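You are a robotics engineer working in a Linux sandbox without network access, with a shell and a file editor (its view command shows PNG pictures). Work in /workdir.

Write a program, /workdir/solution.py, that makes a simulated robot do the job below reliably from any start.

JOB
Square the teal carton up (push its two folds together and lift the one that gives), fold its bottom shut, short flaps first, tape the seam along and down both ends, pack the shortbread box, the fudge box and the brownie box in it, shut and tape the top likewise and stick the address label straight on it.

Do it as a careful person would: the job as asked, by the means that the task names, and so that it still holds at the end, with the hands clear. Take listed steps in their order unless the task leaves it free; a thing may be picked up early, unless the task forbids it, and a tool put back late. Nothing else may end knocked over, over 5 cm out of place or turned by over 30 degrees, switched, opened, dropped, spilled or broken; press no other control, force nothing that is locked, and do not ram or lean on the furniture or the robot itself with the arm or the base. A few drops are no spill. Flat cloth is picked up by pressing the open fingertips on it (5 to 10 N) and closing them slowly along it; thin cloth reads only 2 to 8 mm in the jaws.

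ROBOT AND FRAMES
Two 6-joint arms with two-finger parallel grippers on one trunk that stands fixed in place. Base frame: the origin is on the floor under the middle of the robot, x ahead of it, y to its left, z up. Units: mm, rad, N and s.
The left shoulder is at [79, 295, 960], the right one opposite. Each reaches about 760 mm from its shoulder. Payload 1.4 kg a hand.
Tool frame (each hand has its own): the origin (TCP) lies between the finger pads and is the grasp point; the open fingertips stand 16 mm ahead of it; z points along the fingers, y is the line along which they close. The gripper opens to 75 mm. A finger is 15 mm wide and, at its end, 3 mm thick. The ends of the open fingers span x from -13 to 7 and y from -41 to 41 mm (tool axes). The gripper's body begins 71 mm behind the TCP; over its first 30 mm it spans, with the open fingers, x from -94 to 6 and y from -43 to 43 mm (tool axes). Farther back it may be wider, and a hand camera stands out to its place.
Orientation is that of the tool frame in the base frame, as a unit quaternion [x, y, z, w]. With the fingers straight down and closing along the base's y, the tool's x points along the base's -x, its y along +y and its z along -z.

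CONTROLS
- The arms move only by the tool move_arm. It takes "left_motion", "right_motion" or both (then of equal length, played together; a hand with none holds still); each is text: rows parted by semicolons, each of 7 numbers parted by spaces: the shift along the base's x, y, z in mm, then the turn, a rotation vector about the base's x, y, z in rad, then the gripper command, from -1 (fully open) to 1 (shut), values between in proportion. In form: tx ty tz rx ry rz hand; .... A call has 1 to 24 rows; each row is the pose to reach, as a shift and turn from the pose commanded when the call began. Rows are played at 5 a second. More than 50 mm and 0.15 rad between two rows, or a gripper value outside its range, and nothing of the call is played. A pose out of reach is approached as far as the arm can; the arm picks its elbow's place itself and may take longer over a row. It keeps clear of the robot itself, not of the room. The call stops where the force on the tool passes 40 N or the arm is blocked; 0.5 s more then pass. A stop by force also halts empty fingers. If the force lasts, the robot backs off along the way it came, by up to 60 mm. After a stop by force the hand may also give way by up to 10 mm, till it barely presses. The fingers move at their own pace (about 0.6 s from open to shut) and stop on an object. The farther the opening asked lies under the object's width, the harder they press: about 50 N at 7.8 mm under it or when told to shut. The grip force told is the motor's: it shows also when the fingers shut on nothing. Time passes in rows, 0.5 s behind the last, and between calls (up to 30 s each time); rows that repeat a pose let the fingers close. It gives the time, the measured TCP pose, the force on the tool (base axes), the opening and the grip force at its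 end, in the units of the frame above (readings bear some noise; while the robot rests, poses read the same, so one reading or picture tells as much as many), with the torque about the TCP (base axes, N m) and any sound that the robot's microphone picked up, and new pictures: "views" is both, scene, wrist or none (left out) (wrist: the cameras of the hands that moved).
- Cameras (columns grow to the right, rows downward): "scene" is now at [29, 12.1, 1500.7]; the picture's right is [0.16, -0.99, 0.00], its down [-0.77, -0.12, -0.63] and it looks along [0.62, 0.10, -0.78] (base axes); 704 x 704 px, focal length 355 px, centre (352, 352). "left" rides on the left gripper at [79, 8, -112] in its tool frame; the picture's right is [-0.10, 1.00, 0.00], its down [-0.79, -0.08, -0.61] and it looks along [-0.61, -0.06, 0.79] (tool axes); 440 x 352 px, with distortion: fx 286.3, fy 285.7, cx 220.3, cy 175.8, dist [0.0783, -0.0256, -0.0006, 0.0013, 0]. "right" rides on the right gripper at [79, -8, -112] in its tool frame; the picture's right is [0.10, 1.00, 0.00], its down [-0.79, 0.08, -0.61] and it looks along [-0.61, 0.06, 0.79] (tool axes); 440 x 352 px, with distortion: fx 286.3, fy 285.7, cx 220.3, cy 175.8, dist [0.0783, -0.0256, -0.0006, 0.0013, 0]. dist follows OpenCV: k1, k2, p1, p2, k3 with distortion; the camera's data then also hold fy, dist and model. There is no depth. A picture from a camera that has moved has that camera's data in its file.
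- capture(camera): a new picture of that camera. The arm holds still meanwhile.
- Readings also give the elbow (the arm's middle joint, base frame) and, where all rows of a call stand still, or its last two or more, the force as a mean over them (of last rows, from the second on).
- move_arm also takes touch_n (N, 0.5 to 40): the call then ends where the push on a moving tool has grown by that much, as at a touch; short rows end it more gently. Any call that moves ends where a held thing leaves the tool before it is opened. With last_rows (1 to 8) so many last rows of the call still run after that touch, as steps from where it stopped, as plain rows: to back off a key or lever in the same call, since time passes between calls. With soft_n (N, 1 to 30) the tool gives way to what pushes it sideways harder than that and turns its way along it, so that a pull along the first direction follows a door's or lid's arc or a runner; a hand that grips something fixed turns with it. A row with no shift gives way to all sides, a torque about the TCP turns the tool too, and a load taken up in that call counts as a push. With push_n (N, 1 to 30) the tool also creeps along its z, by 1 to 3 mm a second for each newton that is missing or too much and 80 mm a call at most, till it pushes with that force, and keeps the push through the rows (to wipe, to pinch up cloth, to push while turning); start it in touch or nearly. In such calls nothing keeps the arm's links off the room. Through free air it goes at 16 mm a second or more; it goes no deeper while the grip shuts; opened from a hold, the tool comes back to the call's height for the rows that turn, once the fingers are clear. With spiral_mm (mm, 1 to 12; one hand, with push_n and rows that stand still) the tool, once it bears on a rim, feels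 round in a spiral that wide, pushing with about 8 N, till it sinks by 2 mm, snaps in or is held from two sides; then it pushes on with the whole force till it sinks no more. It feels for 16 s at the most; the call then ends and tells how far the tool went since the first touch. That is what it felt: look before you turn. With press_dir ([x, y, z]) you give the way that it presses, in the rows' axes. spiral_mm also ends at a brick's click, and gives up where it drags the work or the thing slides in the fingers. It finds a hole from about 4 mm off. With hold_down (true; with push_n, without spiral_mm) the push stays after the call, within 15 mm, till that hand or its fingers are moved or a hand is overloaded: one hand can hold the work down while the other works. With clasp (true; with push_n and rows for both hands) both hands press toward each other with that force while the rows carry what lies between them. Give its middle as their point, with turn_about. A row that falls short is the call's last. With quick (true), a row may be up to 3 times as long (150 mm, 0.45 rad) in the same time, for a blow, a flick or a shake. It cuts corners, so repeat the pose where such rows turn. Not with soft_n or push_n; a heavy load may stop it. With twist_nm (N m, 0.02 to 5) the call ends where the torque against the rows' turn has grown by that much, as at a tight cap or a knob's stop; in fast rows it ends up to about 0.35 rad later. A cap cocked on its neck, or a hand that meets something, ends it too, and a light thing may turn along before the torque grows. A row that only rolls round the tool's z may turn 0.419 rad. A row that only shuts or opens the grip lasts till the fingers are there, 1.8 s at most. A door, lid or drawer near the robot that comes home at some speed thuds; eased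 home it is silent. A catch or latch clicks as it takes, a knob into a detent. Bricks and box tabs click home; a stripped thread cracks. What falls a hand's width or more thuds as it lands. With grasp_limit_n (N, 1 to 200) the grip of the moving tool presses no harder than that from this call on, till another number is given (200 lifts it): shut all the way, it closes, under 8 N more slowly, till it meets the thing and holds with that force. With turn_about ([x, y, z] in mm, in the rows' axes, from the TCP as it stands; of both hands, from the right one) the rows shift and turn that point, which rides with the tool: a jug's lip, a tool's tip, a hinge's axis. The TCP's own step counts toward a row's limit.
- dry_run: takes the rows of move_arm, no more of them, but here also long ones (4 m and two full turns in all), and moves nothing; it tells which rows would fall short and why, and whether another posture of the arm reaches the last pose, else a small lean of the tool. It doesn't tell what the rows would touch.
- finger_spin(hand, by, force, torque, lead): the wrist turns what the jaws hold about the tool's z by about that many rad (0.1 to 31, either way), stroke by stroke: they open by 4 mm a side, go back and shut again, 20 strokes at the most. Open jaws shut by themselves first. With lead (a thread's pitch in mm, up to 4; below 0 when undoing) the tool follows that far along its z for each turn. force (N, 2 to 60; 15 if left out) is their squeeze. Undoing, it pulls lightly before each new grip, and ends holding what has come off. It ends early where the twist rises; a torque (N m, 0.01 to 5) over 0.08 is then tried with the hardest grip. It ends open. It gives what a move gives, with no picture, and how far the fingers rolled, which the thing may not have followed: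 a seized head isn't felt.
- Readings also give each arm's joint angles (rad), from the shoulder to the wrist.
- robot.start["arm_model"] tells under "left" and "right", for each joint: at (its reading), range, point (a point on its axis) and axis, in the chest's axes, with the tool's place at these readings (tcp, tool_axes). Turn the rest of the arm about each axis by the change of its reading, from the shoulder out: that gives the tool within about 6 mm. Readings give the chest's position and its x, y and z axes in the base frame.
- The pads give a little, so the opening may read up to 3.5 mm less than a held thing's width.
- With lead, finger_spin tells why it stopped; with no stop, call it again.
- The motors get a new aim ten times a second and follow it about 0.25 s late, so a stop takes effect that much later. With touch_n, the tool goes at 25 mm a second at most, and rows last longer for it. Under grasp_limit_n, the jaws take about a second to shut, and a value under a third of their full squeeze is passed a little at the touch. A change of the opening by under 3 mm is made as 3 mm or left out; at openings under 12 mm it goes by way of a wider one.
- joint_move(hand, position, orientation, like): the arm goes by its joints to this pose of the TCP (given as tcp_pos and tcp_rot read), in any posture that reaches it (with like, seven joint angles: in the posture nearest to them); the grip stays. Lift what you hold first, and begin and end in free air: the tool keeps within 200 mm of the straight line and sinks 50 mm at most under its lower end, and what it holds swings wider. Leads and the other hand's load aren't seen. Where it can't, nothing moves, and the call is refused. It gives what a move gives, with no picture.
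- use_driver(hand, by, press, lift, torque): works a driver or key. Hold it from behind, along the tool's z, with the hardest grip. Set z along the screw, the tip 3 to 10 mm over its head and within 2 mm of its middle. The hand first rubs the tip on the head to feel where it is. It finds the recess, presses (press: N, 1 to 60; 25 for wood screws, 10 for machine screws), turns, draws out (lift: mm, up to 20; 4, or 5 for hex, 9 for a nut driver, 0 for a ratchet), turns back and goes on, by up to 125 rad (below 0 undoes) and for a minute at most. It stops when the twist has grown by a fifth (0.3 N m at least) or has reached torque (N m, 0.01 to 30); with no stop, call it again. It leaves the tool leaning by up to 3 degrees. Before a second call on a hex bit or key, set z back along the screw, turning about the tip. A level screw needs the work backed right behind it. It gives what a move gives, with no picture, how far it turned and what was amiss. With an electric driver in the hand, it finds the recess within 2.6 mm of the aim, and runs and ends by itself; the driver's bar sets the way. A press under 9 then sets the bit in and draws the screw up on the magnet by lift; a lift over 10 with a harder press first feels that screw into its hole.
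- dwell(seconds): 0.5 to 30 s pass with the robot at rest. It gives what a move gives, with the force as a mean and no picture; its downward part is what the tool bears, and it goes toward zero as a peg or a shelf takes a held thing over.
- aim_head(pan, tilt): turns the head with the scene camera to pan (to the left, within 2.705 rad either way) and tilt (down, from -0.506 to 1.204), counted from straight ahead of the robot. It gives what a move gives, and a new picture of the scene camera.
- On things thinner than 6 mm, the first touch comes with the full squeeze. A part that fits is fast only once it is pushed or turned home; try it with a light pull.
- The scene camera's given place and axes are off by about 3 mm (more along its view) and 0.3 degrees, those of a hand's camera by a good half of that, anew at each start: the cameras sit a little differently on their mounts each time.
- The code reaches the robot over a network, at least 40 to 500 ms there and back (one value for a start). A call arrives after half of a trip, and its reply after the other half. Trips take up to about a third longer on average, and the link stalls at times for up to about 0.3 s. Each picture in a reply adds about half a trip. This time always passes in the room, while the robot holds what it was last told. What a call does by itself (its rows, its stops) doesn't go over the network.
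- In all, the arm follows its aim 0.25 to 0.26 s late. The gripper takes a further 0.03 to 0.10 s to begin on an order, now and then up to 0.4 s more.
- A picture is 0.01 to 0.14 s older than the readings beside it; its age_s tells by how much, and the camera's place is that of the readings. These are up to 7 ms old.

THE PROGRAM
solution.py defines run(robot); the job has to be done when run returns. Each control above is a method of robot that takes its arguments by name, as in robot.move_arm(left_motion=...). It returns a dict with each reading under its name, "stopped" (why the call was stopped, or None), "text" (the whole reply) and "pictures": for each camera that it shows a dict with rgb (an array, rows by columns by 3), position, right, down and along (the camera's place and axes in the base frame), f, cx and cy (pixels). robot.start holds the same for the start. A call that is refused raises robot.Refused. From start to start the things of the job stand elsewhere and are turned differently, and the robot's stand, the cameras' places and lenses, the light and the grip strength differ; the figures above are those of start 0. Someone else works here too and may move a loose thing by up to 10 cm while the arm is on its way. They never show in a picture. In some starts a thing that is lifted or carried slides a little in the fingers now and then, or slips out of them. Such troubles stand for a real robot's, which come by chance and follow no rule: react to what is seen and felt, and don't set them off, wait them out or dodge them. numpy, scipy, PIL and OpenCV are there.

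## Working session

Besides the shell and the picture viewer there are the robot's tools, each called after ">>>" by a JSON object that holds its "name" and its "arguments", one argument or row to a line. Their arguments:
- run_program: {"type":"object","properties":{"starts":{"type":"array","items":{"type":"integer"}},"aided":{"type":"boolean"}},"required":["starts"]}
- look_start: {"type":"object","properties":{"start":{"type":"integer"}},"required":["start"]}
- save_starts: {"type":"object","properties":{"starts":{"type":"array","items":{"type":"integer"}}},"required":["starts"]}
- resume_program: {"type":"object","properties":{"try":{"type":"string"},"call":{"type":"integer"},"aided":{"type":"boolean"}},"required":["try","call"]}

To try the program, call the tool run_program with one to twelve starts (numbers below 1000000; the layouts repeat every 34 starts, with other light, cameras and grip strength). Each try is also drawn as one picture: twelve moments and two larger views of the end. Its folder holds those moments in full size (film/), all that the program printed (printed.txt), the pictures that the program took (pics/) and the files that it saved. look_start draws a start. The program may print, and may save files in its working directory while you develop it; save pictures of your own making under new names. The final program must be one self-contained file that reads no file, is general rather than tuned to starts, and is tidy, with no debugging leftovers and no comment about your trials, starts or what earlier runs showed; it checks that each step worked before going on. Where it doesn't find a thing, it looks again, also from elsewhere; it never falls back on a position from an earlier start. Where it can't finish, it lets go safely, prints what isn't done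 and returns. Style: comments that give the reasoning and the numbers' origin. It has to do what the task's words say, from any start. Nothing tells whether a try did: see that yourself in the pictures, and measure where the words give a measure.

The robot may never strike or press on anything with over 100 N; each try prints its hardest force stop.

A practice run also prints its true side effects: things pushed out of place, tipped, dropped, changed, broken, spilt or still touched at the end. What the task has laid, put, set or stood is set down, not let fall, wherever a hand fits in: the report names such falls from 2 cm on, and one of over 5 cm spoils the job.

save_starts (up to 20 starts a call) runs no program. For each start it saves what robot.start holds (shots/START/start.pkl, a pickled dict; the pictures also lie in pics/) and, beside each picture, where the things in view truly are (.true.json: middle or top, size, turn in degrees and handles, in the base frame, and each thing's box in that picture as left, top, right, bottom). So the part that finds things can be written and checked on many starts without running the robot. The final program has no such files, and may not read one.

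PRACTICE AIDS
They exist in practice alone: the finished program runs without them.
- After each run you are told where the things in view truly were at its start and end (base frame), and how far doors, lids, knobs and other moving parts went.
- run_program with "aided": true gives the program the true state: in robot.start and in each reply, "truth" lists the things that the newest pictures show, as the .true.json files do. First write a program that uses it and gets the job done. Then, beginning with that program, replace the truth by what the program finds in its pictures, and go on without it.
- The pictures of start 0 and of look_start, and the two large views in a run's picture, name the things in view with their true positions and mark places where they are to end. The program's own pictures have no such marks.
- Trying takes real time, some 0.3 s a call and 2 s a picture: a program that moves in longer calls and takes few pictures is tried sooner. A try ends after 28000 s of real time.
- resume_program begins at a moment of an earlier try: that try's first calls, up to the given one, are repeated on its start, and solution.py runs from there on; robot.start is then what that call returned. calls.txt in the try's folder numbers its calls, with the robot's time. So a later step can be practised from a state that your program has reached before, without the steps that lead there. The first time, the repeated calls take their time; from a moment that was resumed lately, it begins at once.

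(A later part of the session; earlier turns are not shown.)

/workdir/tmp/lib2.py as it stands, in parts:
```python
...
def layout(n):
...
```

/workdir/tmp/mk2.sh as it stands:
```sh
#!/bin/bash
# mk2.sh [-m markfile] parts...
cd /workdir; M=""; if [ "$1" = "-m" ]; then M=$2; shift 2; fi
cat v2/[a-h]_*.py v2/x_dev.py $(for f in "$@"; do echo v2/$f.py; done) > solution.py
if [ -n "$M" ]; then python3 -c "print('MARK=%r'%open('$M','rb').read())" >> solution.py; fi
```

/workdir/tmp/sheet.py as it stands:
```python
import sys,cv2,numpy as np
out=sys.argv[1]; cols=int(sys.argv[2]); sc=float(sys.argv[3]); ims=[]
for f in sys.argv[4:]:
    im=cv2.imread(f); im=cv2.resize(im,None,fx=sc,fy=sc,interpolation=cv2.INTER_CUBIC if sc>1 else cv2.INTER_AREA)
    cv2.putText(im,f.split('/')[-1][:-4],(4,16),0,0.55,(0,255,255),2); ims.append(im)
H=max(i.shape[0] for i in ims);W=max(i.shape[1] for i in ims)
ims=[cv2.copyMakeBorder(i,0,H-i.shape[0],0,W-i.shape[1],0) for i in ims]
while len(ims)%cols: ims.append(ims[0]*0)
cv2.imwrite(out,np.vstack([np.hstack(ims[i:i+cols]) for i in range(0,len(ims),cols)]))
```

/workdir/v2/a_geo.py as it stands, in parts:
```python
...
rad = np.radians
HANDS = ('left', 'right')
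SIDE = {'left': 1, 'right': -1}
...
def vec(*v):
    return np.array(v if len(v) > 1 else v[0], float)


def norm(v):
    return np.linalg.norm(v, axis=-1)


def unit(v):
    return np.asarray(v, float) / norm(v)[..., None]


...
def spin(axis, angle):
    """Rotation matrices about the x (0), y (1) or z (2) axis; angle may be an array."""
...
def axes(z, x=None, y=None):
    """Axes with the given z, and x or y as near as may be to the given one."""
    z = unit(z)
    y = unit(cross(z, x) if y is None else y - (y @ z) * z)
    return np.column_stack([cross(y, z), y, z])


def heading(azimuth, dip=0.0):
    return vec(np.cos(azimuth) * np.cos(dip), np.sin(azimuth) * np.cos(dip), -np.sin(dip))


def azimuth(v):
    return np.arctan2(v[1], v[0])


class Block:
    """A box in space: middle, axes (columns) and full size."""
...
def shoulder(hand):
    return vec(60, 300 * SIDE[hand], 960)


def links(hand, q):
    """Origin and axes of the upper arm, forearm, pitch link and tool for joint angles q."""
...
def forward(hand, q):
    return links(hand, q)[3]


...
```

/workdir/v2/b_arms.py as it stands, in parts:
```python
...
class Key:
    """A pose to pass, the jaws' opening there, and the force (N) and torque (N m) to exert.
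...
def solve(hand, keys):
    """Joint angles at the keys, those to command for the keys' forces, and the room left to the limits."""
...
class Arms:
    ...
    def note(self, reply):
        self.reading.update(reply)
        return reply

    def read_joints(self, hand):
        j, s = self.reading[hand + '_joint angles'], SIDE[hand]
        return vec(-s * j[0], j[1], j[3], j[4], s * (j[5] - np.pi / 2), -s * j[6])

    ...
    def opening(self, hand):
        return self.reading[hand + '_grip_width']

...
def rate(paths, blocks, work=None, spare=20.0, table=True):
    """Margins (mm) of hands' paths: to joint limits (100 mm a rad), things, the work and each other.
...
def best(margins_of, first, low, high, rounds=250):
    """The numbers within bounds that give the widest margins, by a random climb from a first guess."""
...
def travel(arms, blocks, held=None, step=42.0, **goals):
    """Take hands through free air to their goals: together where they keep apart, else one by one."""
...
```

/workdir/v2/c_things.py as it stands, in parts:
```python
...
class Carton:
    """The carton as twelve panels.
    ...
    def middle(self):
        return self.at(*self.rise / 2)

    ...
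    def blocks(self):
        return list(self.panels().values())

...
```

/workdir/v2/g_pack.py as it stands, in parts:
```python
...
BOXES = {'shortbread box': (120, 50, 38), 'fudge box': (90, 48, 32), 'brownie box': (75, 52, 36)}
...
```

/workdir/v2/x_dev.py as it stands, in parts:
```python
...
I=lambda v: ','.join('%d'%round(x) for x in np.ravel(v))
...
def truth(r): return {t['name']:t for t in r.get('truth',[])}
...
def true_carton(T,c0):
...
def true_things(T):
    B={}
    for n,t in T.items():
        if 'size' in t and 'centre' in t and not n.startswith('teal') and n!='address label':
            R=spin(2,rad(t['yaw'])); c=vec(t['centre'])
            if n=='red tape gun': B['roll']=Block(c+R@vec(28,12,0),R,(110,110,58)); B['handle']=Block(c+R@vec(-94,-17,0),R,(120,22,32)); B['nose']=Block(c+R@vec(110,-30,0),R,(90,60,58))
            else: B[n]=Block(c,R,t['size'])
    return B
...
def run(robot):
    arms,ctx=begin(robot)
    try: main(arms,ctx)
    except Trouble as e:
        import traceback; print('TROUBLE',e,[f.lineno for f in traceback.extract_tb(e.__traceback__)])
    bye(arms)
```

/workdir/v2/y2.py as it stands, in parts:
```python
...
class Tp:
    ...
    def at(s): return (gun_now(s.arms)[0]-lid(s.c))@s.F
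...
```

View /workdir/tmp/s.png

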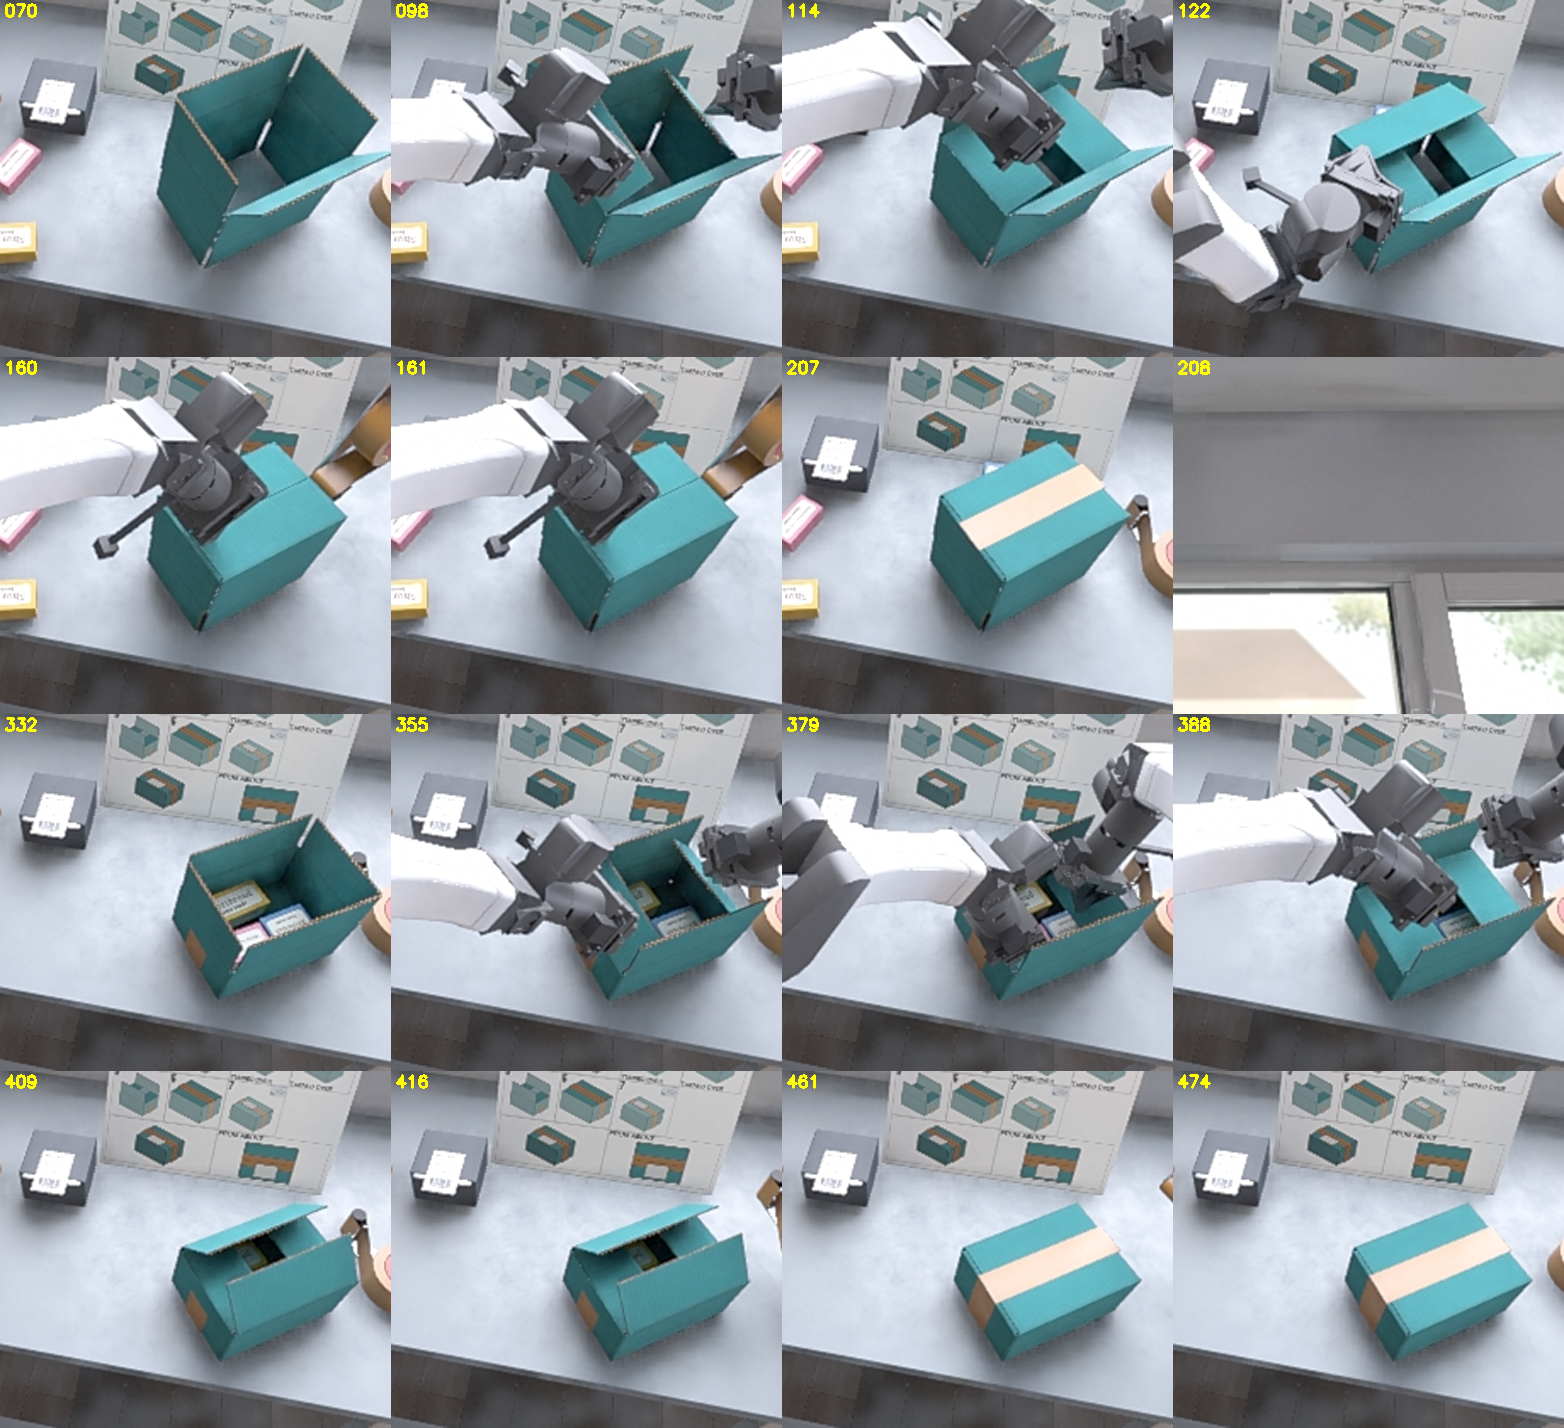

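```bash
cd /workdir; cat > v2/c1.py <<'EOF'
DOWNWARD=axes(-Z,y=Y)
def rest_key(h,w=75):
    return Key(*forward(h,vec(1.15*SIDE[h],-0.25,1.35,1.2,0,0)),w)
def look_key(hand,eye,at,roll):
    d=unit(at-eye)
    R=axes(d,x=-vec(*(at-shoulder(hand))[:2],0)-100*Z)@spin(2,roll)@spin(1,rad(37.7))
    return Key(eye-R@vec(79,8*SIDE[hand],-128),R,75)
def plan_look(hand,at,off,roll,things,play=60):
    def key(v): return look_key(hand,at+off+v[:3],at,roll+v[3])
    v,m=best(lambda v: np.r_[rate({hand:[key(v)]},things,spare=0)-10,45-norm(v[:3])/4-abs(v[3])*20],[0,0,0,0],[-play]*3+[-0.7],[play]*3+[0.7],60)
    return key(v),m.min()
VIEWS=[((-60,20,310),0),((-110,-130,270),1.3),((20,140,280),-1.2),((-170,60,230),0.5),((60,-20,290),0.3)]
def main(arms,ctx):
    robot=arms.robot; D=[]
    def shot(cam,tag,r=None):
        r=arms.note(r or robot.capture(camera=cam)); p=dict(r['pictures'][cam]); p['rgb']=cv2.imencode('.png',np.asarray(p['rgb']))[1]
        D.append(dict(tag=tag,cam=cam,pic=p,q={h:arms.read_joints(h) for h in HANDS},w={h:arms.opening(h) for h in HANDS},truth=r.get('truth')))
        pickle.dump(D,open('data.pkl','wb')); return truth(r)
    travel(arms,[Block((600,0,790),np.eye(3),(700,1600,100))],**{h:rest_key(h) for h in HANDS})
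    T=shot('scene','first',robot.aim_head(pan=-0.1,tilt=1.0)); c=true_carton(T,Carton(0,0,-1.57)); B=true_things(T); things=list(B.values())+c.blocks(); at=c.at(75,0,5)
    for h in HANDS:
        for off,roll in VIEWS:
            k,m=plan_look(h,at,vec(off)*(1,SIDE[h],1),roll*SIDE[h],things); print(h[0],'%d'%m,end=' ')
            if m>0: travel(arms,things,**{h:k}); shot(h,'cal')
        for n in list(BOXES)+['red tape gun','address label']:
            if n not in T: continue
            p=vec(T[n]['centre'])
            if (p[1]>-30)!=(h=='left'): continue
            k,m=plan_look(h,p,vec(-70,0,230),0,things); print(n[:3],'%d'%m,end=' ')
            if m>0: travel(arms,things,**{h:k}); shot(h,n)
        travel(arms,things,**{h:rest_key(h)})
    shot('scene','last')
EOF
cat > tmp/t1.py <<'EOF'
exec(open('/workdir/tmp/lib2.py').read()); exec(open('/workdir/v2/c1.py').read())
print(rest_key('left').p, rest_key('right').p,links('right',vec(-1.15,-0.25,1.35,1.2,0,0))[1][0],rate({'left':[rest_key('left')]},[]))
for n in (24,11,5,14,20,31):
    C,B=layout(n); things=list(B.values())+C.blocks(); at=C.at(75,0,5); print(n,I(at),end=' ')
    for h in HANDS:
        for off,roll in VIEWS:
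            k,m=plan_look(h,at,vec(off)*(1,SIDE[h],1),roll*SIDE[h],things); print('%d'%m,I(np.degrees(solve(h,[k])[0])) if n==24 else '',end=' | ')
    print()
EOF
python3 tmp/t1.py; sed -i 's/arms,ctx=begin(robot)/arms,ctx=begin(robot,0)/' v2/x_dev.py
```

```text
[ 185.66  580.79 1176.82] [ 185.66 -580.79 1176.82] [  41.49 -258.64 1215.79] [ 33.5 106.7 436.7 125. ]
24 475,-130,748 -114 -58,77,14,99,28,18 | -62 -73,87,14,94,71,76 | 20 -24,61,54,54,-59,-80 | 23 -67,65,53,60,53,37 | -234 -54,82,14,102,23,46 | 10 15,44,72,72,17,24 | 19 54,51,86,64,-62,-53 | 18 -7,47,85,60,58,69 | 45 34,30,96,54,-19,-10 | -44 32,79,14,108,-21,-46 | 
11 339,-146,748 -39  | -43  | 28  | 6  | -112  | 21  | 10  | 21  | 33  | 10  | 
5 509,-288,748 -356  | -287  | -48  | -101  | -462  | 10  | 28  | 13  | 45  | -49  | 
14 425,-230,748 -212  | -184  | 20  | -4  | -303  | 18  | 22  | 16  | 45  | 0  | 
20 342,-193,748 -110  | -107  | 30  | -11  | -178  | 22  | 13  | 19  | 36  | 9  | 
31 428,-315,748 -340  | -305  | 6  | -123  | -422  | 18  | 28  | 13  | 45  | -43  | 
```

```bash
cd /workdir; python3 - <<'EOF'
s=open('v2/c1.py').read()
a=s.index('def look_key'); b=s.index('def main')
s=s[:a]+'''def look_key(hand,at,turn,dip,distance,roll):
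    d=heading(azimuth(at-shoulder(hand))+turn,dip)
    R=axes(d,x=-Z)@spin(2,roll)@spin(1,rad(37.7))
    return Key(at-distance*d-R@vec(79,8*SIDE[hand],-128),R,75)
def views(hand,at,things,n,near=290,far=390):
    rng=np.random.default_rng(0)
    keys=[look_key(hand,at,*v) for v in rng.uniform([-1.2,0.65,near,-1.9],[1.2,1.4,far,1.9],(300,4))]
    q,_,room=solve(hand,keys); ok=[i for i in np.flatnonzero(room>0.2) if rate({hand:[keys[i]]},things,spare=0).min()>20]
    got=[ok[int(np.argmin(norm(q[ok]-q[ok].mean(0))))]]
    while len(got)<n: got.append(ok[int(np.argmax(cdist(q[ok],q[got]).min(1)))])
    return [keys[i] for i in got],len(ok)
def plan_look(hand,at,things):
    key=lambda v: look_key(hand,at,*v)
    v,m=best(lambda v: np.r_[rate({hand:[key(v)]},things,spare=0)-10,v[1]*35,90-v[2]/4],[0,0.95,230,0],[-1,0.6,200,-1.5],[1,1.4,330,1.5],60)
    return key(v),m.min()
'''+s[b:]
s=s.replace('''        for off,roll in VIEWS:
            k,m=plan_look(h,at,vec(off)*(1,SIDE[h],1),roll*SIDE[h],things); print(h[0],'%d'%m,end=' ')
            if m>0: travel(arms,things,**{h:k}); shot(h,'cal')
''','''        for k in views(h,at,things,5)[0]: travel(arms,things,**{h:k}); shot(h,'cal')
''').replace("plan_look(h,p,vec(-70,0,230),0,things)","plan_look(h,p,things)").replace("vec(1.15*SIDE[h],-0.25,1.35,1.2,0,0)","vec(1.15*SIDE[h],-0.1,1.7,1.1,0,0)")
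open('v2/c1.py','w').write(s)
EOF
cat > tmp/t1.py <<'EOF'
exec(open('/workdir/tmp/lib2.py').read()); exec(open('/workdir/v2/c1.py').read())
print(rest_key('left').p, rest_key('right').p,rate({'left':[rest_key('left')]},[]))
for n in (24,11,5,14,20,31):
    C,B=layout(n); things=list(B.values())+C.blocks(); at=C.at(75,0,5); print(n,I(at),end=' ')
    for h in HANDS:
        t=time.time(); K,m=views(h,at,things,5); print(m,'%.2f'%(time.time()-t),end=' ')
        if n==31: print(np.degrees(solve(h,K)[0]).round())
    print([int(plan_look('left' if b.middle[1]>-30 else 'right',b.middle,things)[1]) for b in B.values()])
EOF
python3 tmp/t1.py; tmp/mk2.sh c1
```

```text
[ 186.65  583.   1024.98] [ 186.65 -583.   1024.98] [ 43.5   98.4  312.31 125.  ]
24 475,-130,748 70 0.06 133 0.10 [32, 32, 30, 25, 29, 34, 27, 21]
11 339,-146,748 72 0.08 134 0.13 [32, 32, 31, 25, 29, 33, 27, 15]
5 509,-288,748 14 0.02 133 0.11 [32, 31, 27, 25, 25, 27, 14, 20]
14 425,-230,748 45 0.05 152 0.12 [30, 29, 30, 25, 30, 33, 27, 16]
20 342,-193,748 63 0.07 129 0.13 [32, 33, 30, 25, 29, 25, 29, 15]
31 428,-315,748 16 0.03 [[-51.  54.  76.   6. -31. -76.]
 [-65.  41. 105. -21.  27. 103.]
 [-71.  59.  53.  42.  39.  69.]
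 [-47.  58.  47.  51. -39. -59.]
 [-57.  51.  77.  10.   8.  87.]]
151 0.12 [[   2.    2.  113.   66.   -5.   -4.]
 [ -20.    0.  141.   14.   34.  102.]
 [ -35.  -20.  148.   27.   15. -103.]
 [  26.  -17.  140.   43.  -44.  -72.]
 [  23.   30.   96.   65.  -18.   70.]]
[34, 29, 30, 24, 28, 34, 24, 16]
```

>>> {"name": "run_program", "arguments": {
  "starts": [24,9,14,45,39,65],
  "aided": true
}}

```text
start 24: the program ran to its end; ended at 105 s after 43 calls; force stops 0; side effects: none; picture: runs/074_start24/film.png
truly, at the start (base frame, mm): teal carton middle [475.0, -55.0, 742.0], turned -90.0 degrees; shortbread box middle [335.0, 226.0, 759.0], turned 105.0 degrees; teal carton inside top [430.0, -55.0, 818.0], turned -90.0 degrees; fudge box middle [483.0, 241.0, 756.0], turned 157.0 degrees; brownie box middle [641.0, -105.0, 758.0], turned -86.0 degrees; address label middle [593.0, 195.0, 815.0], turned -90.0 degrees; teal carton back bottom flap middle [386.0, -205.0, 751.0], turned to 0.0 degrees (shut 90.0, open 0.0); teal carton front bottom flap middle [386.0, -55.0, 742.0], turned to 0.0 degrees (shut 90.0, open 0.0); teal carton left bottom flap middle [390.0, -25.0, 748.0], turned to 0.0 degrees (shut 90.0, open 0.0); teal carton back wall middle [475.0, -205.0, 751.0], turned to 178.0 degrees (shut 90.0, open 0.0); swirl lollipop middle [448.0, 408.0, 779.0], turned -90.0 degrees; peppermint stick middle [401.0, 408.0, 772.0], turned 0.0 degrees; teal carton left wall middle [475.0, -25.0, 748.0], turned to 2.0 degrees (shut 90.0, open 0.0); teal carton back top flap middle [564.0, -205.0, 751.0], turned to 0.0 degrees (shut 90.0, open 0.0); green-dotted tree biscuit middle [555.0, 386.0, 783.0], turned 0.0 degrees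; label feeder middle [631.0, 195.0, 777.0], turned -90.0 degrees
truly, at the end (base frame, mm): fudge box middle [483.0, 241.0, 756.0], turned 157.0 degrees; address label middle [593.0, 195.0, 815.0], turned -90.0 degrees
truly, parts that move: teal carton back bottom flap turns from 90 (shut) to 0 (open) degrees: 0 at the start, 0 to 0 on the way, 0 at the end; teal carton front bottom flap turns from 90 (shut) to 0 (open) degrees: 0 at the start, 0 to 0 on the way, 0 at the end; teal carton left bottom flap turns from 90 (shut) to 0 (open) degrees: 0 at the start, 0 to 0 on the way, 0 at the end; teal carton back wall turns from 90 (shut) to 0 (open) degrees: 178 at the start, 178 to 178 on the way, 178 at the end; teal carton left wall turns from 90 (shut) to 0 (open) degrees: 2 at the start, 2 to 2 on the way, 2 at the end; teal carton back top flap turns from 90 (shut) to 0 (open) degrees: 0 at the start, 0 to 0 on the way, 0 at the end; teal carton left top flap turns from 90 (shut) to 0 (open) degrees: 0 at the start, 0 to 0 on the way, 0 at the end; teal carton front top flap turns from 90 (shut) to 0 (open) degrees: 0 at the start, 0 to 0 on the way, 0 at the end
sho 32 fud 32 add 40 bro 30

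start 9: the program ran to its end; ended at 93 s after 42 calls; force stops 0; side effects: none; picture: runs/074_start9/film.png
truly, at the start (base frame, mm): teal carton middle [375.0, -105.0, 742.0], turned -90.0 degrees; shortbread box middle [317.0, 45.0, 759.0], turned 176.0 degrees; teal carton inside top [330.0, -105.0, 818.0], turned -90.0 degrees; fudge box middle [397.0, 161.0, 756.0], turned -13.0 degrees; brownie box middle [560.0, -70.0, 758.0], turned -90.0 degrees; address label middle [493.0, 145.0, 815.0], turned -90.0 degrees; teal carton front bottom flap middle [286.0, -105.0, 742.0], turned to 0.0 degrees (shut 90.0, open 0.0); teal carton back bottom flap middle [286.0, -255.0, 751.0], turned to 0.0 degrees (shut 90.0, open 0.0); teal carton left bottom flap middle [290.0, -75.0, 748.0], turned to 0.0 degrees (shut 90.0, open 0.0); teal carton back wall middle [375.0, -255.0, 751.0], turned to 178.0 degrees (shut 90.0, open 0.0); teal carton left wall middle [375.0, -75.0, 748.0], turned to 2.0 degrees (shut 90.0, open 0.0); swirl lollipop middle [348.0, 358.0, 779.0], turned -90.0 degrees; red-dotted tree biscuit middle [455.0, 292.0, 779.0], turned 0.0 degrees; label feeder middle [531.0, 145.0, 777.0], turned -90.0 degrees; peppermint stick middle [301.0, 358.0, 772.0], turned 0.0 degrees; green-dotted tree biscuit middle [455.0, 336.0, 783.0], turned 0.0 degrees
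truly, at the end (base frame, mm): teal carton middle [375.0, -105.0, 742.0], turned -90.0 degrees; shortbread box middle [317.0, 45.0, 759.0], turned 176.0 degrees; fudge box middle [397.0, 161.0, 756.0], turned -13.0 degrees; address label middle [493.0, 145.0, 815.0], turned -90.0 degrees; red tape gun middle [404.0, -478.0, 769.0], turned 5.0 degrees; biscuit holder middle [410.0, 358.0, 755.0], turned -90.0 degrees
truly, parts that move: teal carton front bottom flap turns from 90 (shut) to 0 (open) degrees: 0 at the start, 0 to 0 on the way, 0 at the end; teal carton back bottom flap turns from 90 (shut) to 0 (open) degrees: 0 at the start, 0 to 0 on the way, 0 at the end; teal carton left bottom flap turns from 90 (shut) to 0 (open) degrees: 0 at the start, 0 to 0 on the way, 0 at the end; teal carton back wall turns from 90 (shut) to 0 (open) degrees: 178 at the start, 178 to 178 on the way, 178 at the end; teal carton left wall turns from 90 (shut) to 0 (open) degrees: 2 at the start, 2 to 2 on the way, 2 at the end; teal carton left top flap turns from 90 (shut) to 0 (open) degrees: 0 at the start, 0 to 0 on the way, 0 at the end; teal carton front top flap turns from 90 (shut) to 0 (open) degrees: 0 at the start, 0 to 0 on the way, 0 at the end; teal carton back top flap turns from 90 (shut) to 0 (open) degrees: 0 at the start, 0 to 0 on the way, 0 at the end
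sho 32 fud 32 add 40 bro 32 red 29

start 14: the program ran to its end; ended at 116 s after 44 calls; force stops 0; side effects: none; picture: runs/074_start14/film.png
truly, at the start (base frame, mm): teal carton middle [425.0, -155.0, 742.0], turned -90.0 degrees; shortbread box middle [320.0, 70.0, 759.0], turned -90.0 degrees; teal carton inside top [380.0, -155.0, 818.0], turned -90.0 degrees; fudge box middle [416.0, 29.0, 756.0], turned 28.0 degrees; brownie box middle [610.0, -120.0, 758.0], turned -90.0 degrees; address label middle [543.0, 95.0, 815.0], turned -90.0 degrees; swirl lollipop middle [398.0, 368.0, 779.0], turned -90.0 degrees; peppermint stick middle [351.0, 308.0, 772.0], turned 0.0 degrees; swirl lollipop middle [398.0, 308.0, 779.0], turned -90.0 degrees; teal carton front bottom flap middle [336.0, -155.0, 742.0], turned to 0.0 degrees (shut 90.0, open 0.0); teal carton left bottom flap middle [340.0, -125.0, 748.0], turned to 0.0 degrees (shut 90.0, open 0.0); teal carton back bottom flap middle [336.0, -305.0, 751.0], turned to 0.0 degrees (shut 90.0, open 0.0); teal carton left wall middle [425.0, -125.0, 748.0], turned to 2.0 degrees (shut 90.0, open 0.0); teal carton back wall middle [425.0, -305.0, 751.0], turned to 178.0 degrees (shut 90.0, open 0.0); gingerbread roof middle [505.0, 374.0, 792.0], turned 0.0 degrees; gingerbread roof middle [505.0, 330.0, 792.0], turned 0.0 degrees
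truly, at the end (base frame, mm): shortbread box middle [320.0, 70.0, 759.0], turned -90.0 degrees; fudge box middle [416.0, 29.0, 756.0], turned 28.0 degrees; brownie box middle [610.0, -120.0, 758.0], turned -90.0 degrees; address label middle [543.0, 95.0, 815.0], turned -90.0 degrees; red tape gun middle [454.0, -528.0, 769.0], turned 5.0 degrees
truly, parts that move: teal carton front bottom flap turns from 90 (shut) to 0 (open) degrees: 0 at the start, 0 to 0 on the way, 0 at the end; teal carton left bottom flap turns from 90 (shut) to 0 (open) degrees: 0 at the start, 0 to 0 on the way, 0 at the end; teal carton back bottom flap turns from 90 (shut) to 0 (open) degrees: 0 at the start, 0 to 0 on the way, 0 at the end; teal carton left wall turns from 90 (shut) to 0 (open) degrees: 2 at the start, 2 to 2 on the way, 2 at the end; teal carton back wall turns from 90 (shut) to 0 (open) degrees: 178 at the start, 178 to 178 on the way, 178 at the end; teal carton left top flap turns from 90 (shut) to 0 (open) degrees: 0 at the start, 0 to 0 on the way, 0 at the end; teal carton front top flap turns from 90 (shut) to 0 (open) degrees: 0 at the start, 0 to 0 on the way, 0 at the end; teal carton back top flap turns from 90 (shut) to 0 (open) degrees: 0 at the start, 0 to 0 on the way, 0 at the end
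sho 30 fud 29 add 40 bro 31 red 29

start 45: the program ran to its end; ended at 96 s after 40 calls; force stops 0; side effects: none; picture: runs/074_start45/film.png
truly, at the start (base frame, mm): shortbread box middle [334.0, 248.0, 759.0], turned 162.0 degrees; teal carton inside top [285.0, -78.0, 818.0], turned -82.0 degrees; fudge box middle [319.0, 116.0, 756.0], turned -28.0 degrees; brownie box middle [558.0, 38.0, 758.0], turned -93.0 degrees; address label middle [509.0, 215.0, 815.0], turned -81.0 degrees; swirl lollipop middle [348.0, 468.0, 779.0], turned -90.0 degrees; swirl lollipop middle [348.0, 408.0, 779.0], turned -90.0 degrees; teal carton left wall middle [325.0, -42.0, 748.0], turned to 2.0 degrees (shut 90.0, open 0.0); peppermint stick middle [301.0, 408.0, 772.0], turned 0.0 degrees; gingerbread roof middle [455.0, 474.0, 792.0], turned 0.0 degrees; teal carton left bottom flap middle [241.0, -54.0, 748.0], turned to 0.0 degrees (shut 90.0, open 0.0); teal carton front bottom flap middle [242.0, -84.0, 742.0], turned to 0.0 degrees (shut 90.0, open 0.0); teal carton left top flap middle [409.0, -29.0, 748.0], turned to 0.0 degrees (shut 90.0, open 0.0); teal carton front top flap middle [417.0, -59.0, 742.0], turned to 0.0 degrees (shut 90.0, open 0.0); gingerbread roof middle [455.0, 430.0, 792.0], turned 0.0 degrees; teal carton back wall middle [351.0, -220.0, 751.0], turned to 178.0 degrees (shut 90.0, open 0.0)
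truly, at the end (base frame, mm): shortbread box middle [334.0, 248.0, 759.0], turned 162.0 degrees; fudge box middle [319.0, 116.0, 756.0], turned -28.0 degrees; address label middle [509.0, 215.0, 815.0], turned -81.0 degrees; biscuit holder middle [410.0, 408.0, 755.0], turned -90.0 degrees; red-dotted tree biscuit middle [455.0, 342.0, 779.0], turned 0.0 degrees
truly, parts that move: teal carton left wall turns from 90 (shut) to 0 (open) degrees: 2 at the start, 2 to 2 on the way, 2 at the end; teal carton left bottom flap turns from 90 (shut) to 0 (open) degrees: 0 at the start, 0 to 0 on the way, 0 at the end; teal carton front bottom flap turns from 90 (shut) to 0 (open) degrees: 0 at the start, 0 to 0 on the way, 0 at the end; teal carton left top flap turns from 90 (shut) to 0 (open) degrees: 0 at the start, 0 to 0 on the way, 0 at the end; teal carton front top flap turns from 90 (shut) to 0 (open) degrees: 0 at the start, 0 to 0 on the way, 0 at the end; teal carton back wall turns from 90 (shut) to 0 (open) degrees: 178 at the start, 178 to 178 on the way, 178 at the end; teal carton back bottom flap turns from 90 (shut) to 0 (open) degrees: 0 at the start, 0 to 0 on the way, 0 at the end; teal carton back top flap turns from 90 (shut) to 0 (open) degrees: 0 at the start, 0 to 0 on the way, 0 at the end
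sho 32 fud 32 bro 31 add 40 red 29

start 39: the program ran to its end; ended at 62 s after 27 calls; force stops 0; side effects: none; picture: runs/074_start39/film.png
truly, at the start (base frame, mm): teal carton middle [470.0, -224.0, 742.0], turned -59.0 degrees; shortbread box middle [450.0, 98.0, 759.0], turned 26.0 degrees; teal carton inside top [431.0, -246.0, 818.0], turned -59.0 degrees; fudge box middle [550.0, -24.0, 756.0], turned -90.0 degrees; brownie box middle [689.0, -85.0, 758.0], turned -82.0 degrees; address label middle [649.0, 80.0, 815.0], turned -110.0 degrees; teal carton left bottom flap middle [381.0, -241.0, 748.0], turned to 0.0 degrees (shut 90.0, open 0.0); teal carton front bottom flap middle [393.0, -269.0, 742.0], turned to 0.0 degrees (shut 90.0, open 0.0); peppermint stick middle [451.0, 258.0, 772.0], turned 0.0 degrees; teal carton left wall middle [454.0, -198.0, 748.0], turned to 2.0 degrees (shut 90.0, open 0.0); swirl lollipop middle [498.0, 258.0, 779.0], turned -90.0 degrees; teal carton back bottom flap middle [470.0, -398.0, 751.0], turned to 0.0 degrees (shut 90.0, open 0.0); swirl lollipop middle [498.0, 318.0, 779.0], turned -90.0 degrees; teal carton left top flap middle [527.0, -154.0, 748.0], turned to 0.0 degrees (shut 90.0, open 0.0); teal carton front top flap middle [546.0, -178.0, 742.0], turned to 0.0 degrees (shut 90.0, open 0.0); red-dotted tree biscuit middle [605.0, 192.0, 779.0], turned 0.0 degrees
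truly, at the end (base frame, mm): shortbread box middle [450.0, 98.0, 759.0], turned 26.0 degrees; fudge box middle [550.0, -24.0, 756.0], turned -90.0 degrees; brownie box middle [689.0, -85.0, 758.0], turned -82.0 degrees; address label middle [649.0, 80.0, 815.0], turned -110.0 degrees
truly, parts that move: teal carton left bottom flap turns from 90 (shut) to 0 (open) degrees: 0 at the start, 0 to 0 on the way, 0 at the end; teal carton front bottom flap turns from 90 (shut) to 0 (open) degrees: 0 at the start, 0 to 0 on the way, 0 at the end; teal carton left wall turns from 90 (shut) to 0 (open) degrees: 2 at the start, 2 to 2 on the way, 2 at the end; teal carton back bottom flap turns from 90 (shut) to 0 (open) degrees: 0 at the start, 0 to 0 on the way, 0 at the end; teal carton left top flap turns from 90 (shut) to 0 (open) degrees: 0 at the start, 0 to 0 on the way, 0 at the end; teal carton front top flap turns from 90 (shut) to 0 (open) degrees: 0 at the start, 0 to 0 on the way, 0 at the end; teal carton back wall turns from 90 (shut) to 0 (open) degrees: 178 at the start, 178 to 178 on the way, 178 at the end; teal carton back top flap turns from 90 (shut) to 0 (open) degrees: 0 at the start, 0 to 0 on the way, 0 at the end
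sho 32 fud 31 add 36 TROUBLE no clear way for the arm [1156, 1187, 512]

start 65: the program ran to its end; ended at 89 s after 41 calls; force stops 0; side effects: none; picture: runs/074_start65/film.png
truly, at the start (base frame, mm): teal carton middle [427.0, -241.0, 742.0], turned -89.0 degrees; shortbread box middle [373.0, 58.0, 759.0], turned 49.0 degrees; teal carton inside top [382.0, -242.0, 818.0], turned -89.0 degrees; fudge box middle [514.0, 53.0, 756.0], turned -96.0 degrees; brownie box middle [650.0, -241.0, 758.0], turned 85.0 degrees; address label middle [614.0, 56.0, 815.0], turned -70.0 degrees; swirl lollipop middle [448.0, 318.0, 779.0], turned -90.0 degrees; teal carton left bottom flap middle [341.0, -212.0, 748.0], turned to 0.0 degrees (shut 90.0, open 0.0); peppermint stick middle [401.0, 258.0, 772.0], turned 0.0 degrees; teal carton front bottom flap middle [338.0, -242.0, 742.0], turned to 0.0 degrees (shut 90.0, open 0.0); swirl lollipop middle [448.0, 258.0, 779.0], turned -90.0 degrees; teal carton left wall middle [426.0, -211.0, 748.0], turned to 2.0 degrees (shut 90.0, open 0.0); teal carton back bottom flap middle [340.0, -392.0, 751.0], turned to 0.0 degrees (shut 90.0, open 0.0); teal carton back wall middle [429.0, -391.0, 751.0], turned to 178.0 degrees (shut 90.0, open 0.0); gingerbread roof middle [555.0, 324.0, 792.0], turned 0.0 degrees; biscuit holder middle [510.0, 258.0, 755.0], turned -90.0 degrees
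truly, at the end (base frame, mm): fudge box middle [514.0, 53.0, 756.0], turned -96.0 degrees; address label middle [614.0, 56.0, 815.0], turned -70.0 degrees
truly, parts that move: teal carton left bottom flap turns from 90 (shut) to 0 (open) degrees: 0 at the start, 0 to 0 on the way, 0 at the end; teal carton front bottom flap turns from 90 (shut) to 0 (open) degrees: 0 at the start, 0 to 0 on the way, 0 at the end; teal carton left wall turns from 90 (shut) to 0 (open) degrees: 2 at the start, 2 to 2 on the way, 2 at the end; teal carton back bottom flap turns from 90 (shut) to 0 (open) degrees: 0 at the start, 0 to 0 on the way, 0 at the end; teal carton back wall turns from 90 (shut) to 0 (open) degrees: 178 at the start, 178 to 178 on the way, 178 at the end; teal carton left top flap turns from 90 (shut) to 0 (open) degrees: 0 at the start, 0 to 0 on the way, 0 at the end; teal carton back top flap turns from 90 (shut) to 0 (open) degrees: 0 at the start, 0 to 0 on the way, 0 at the end; teal carton front top flap turns from 90 (shut) to 0 (open) degrees: 0 at the start, 0 to 0 on the way, 0 at the end
sho 34 fud 29 add 36 bro 31
```

```bash
cd /workdir; python3 tmp/sheet.py tmp/s.png 5 0.72 $(ls runs/074_start45/pics/*_left.png runs/074_start45/pics/*_right.png | sort | head -20)
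```

```text
(no output)
```

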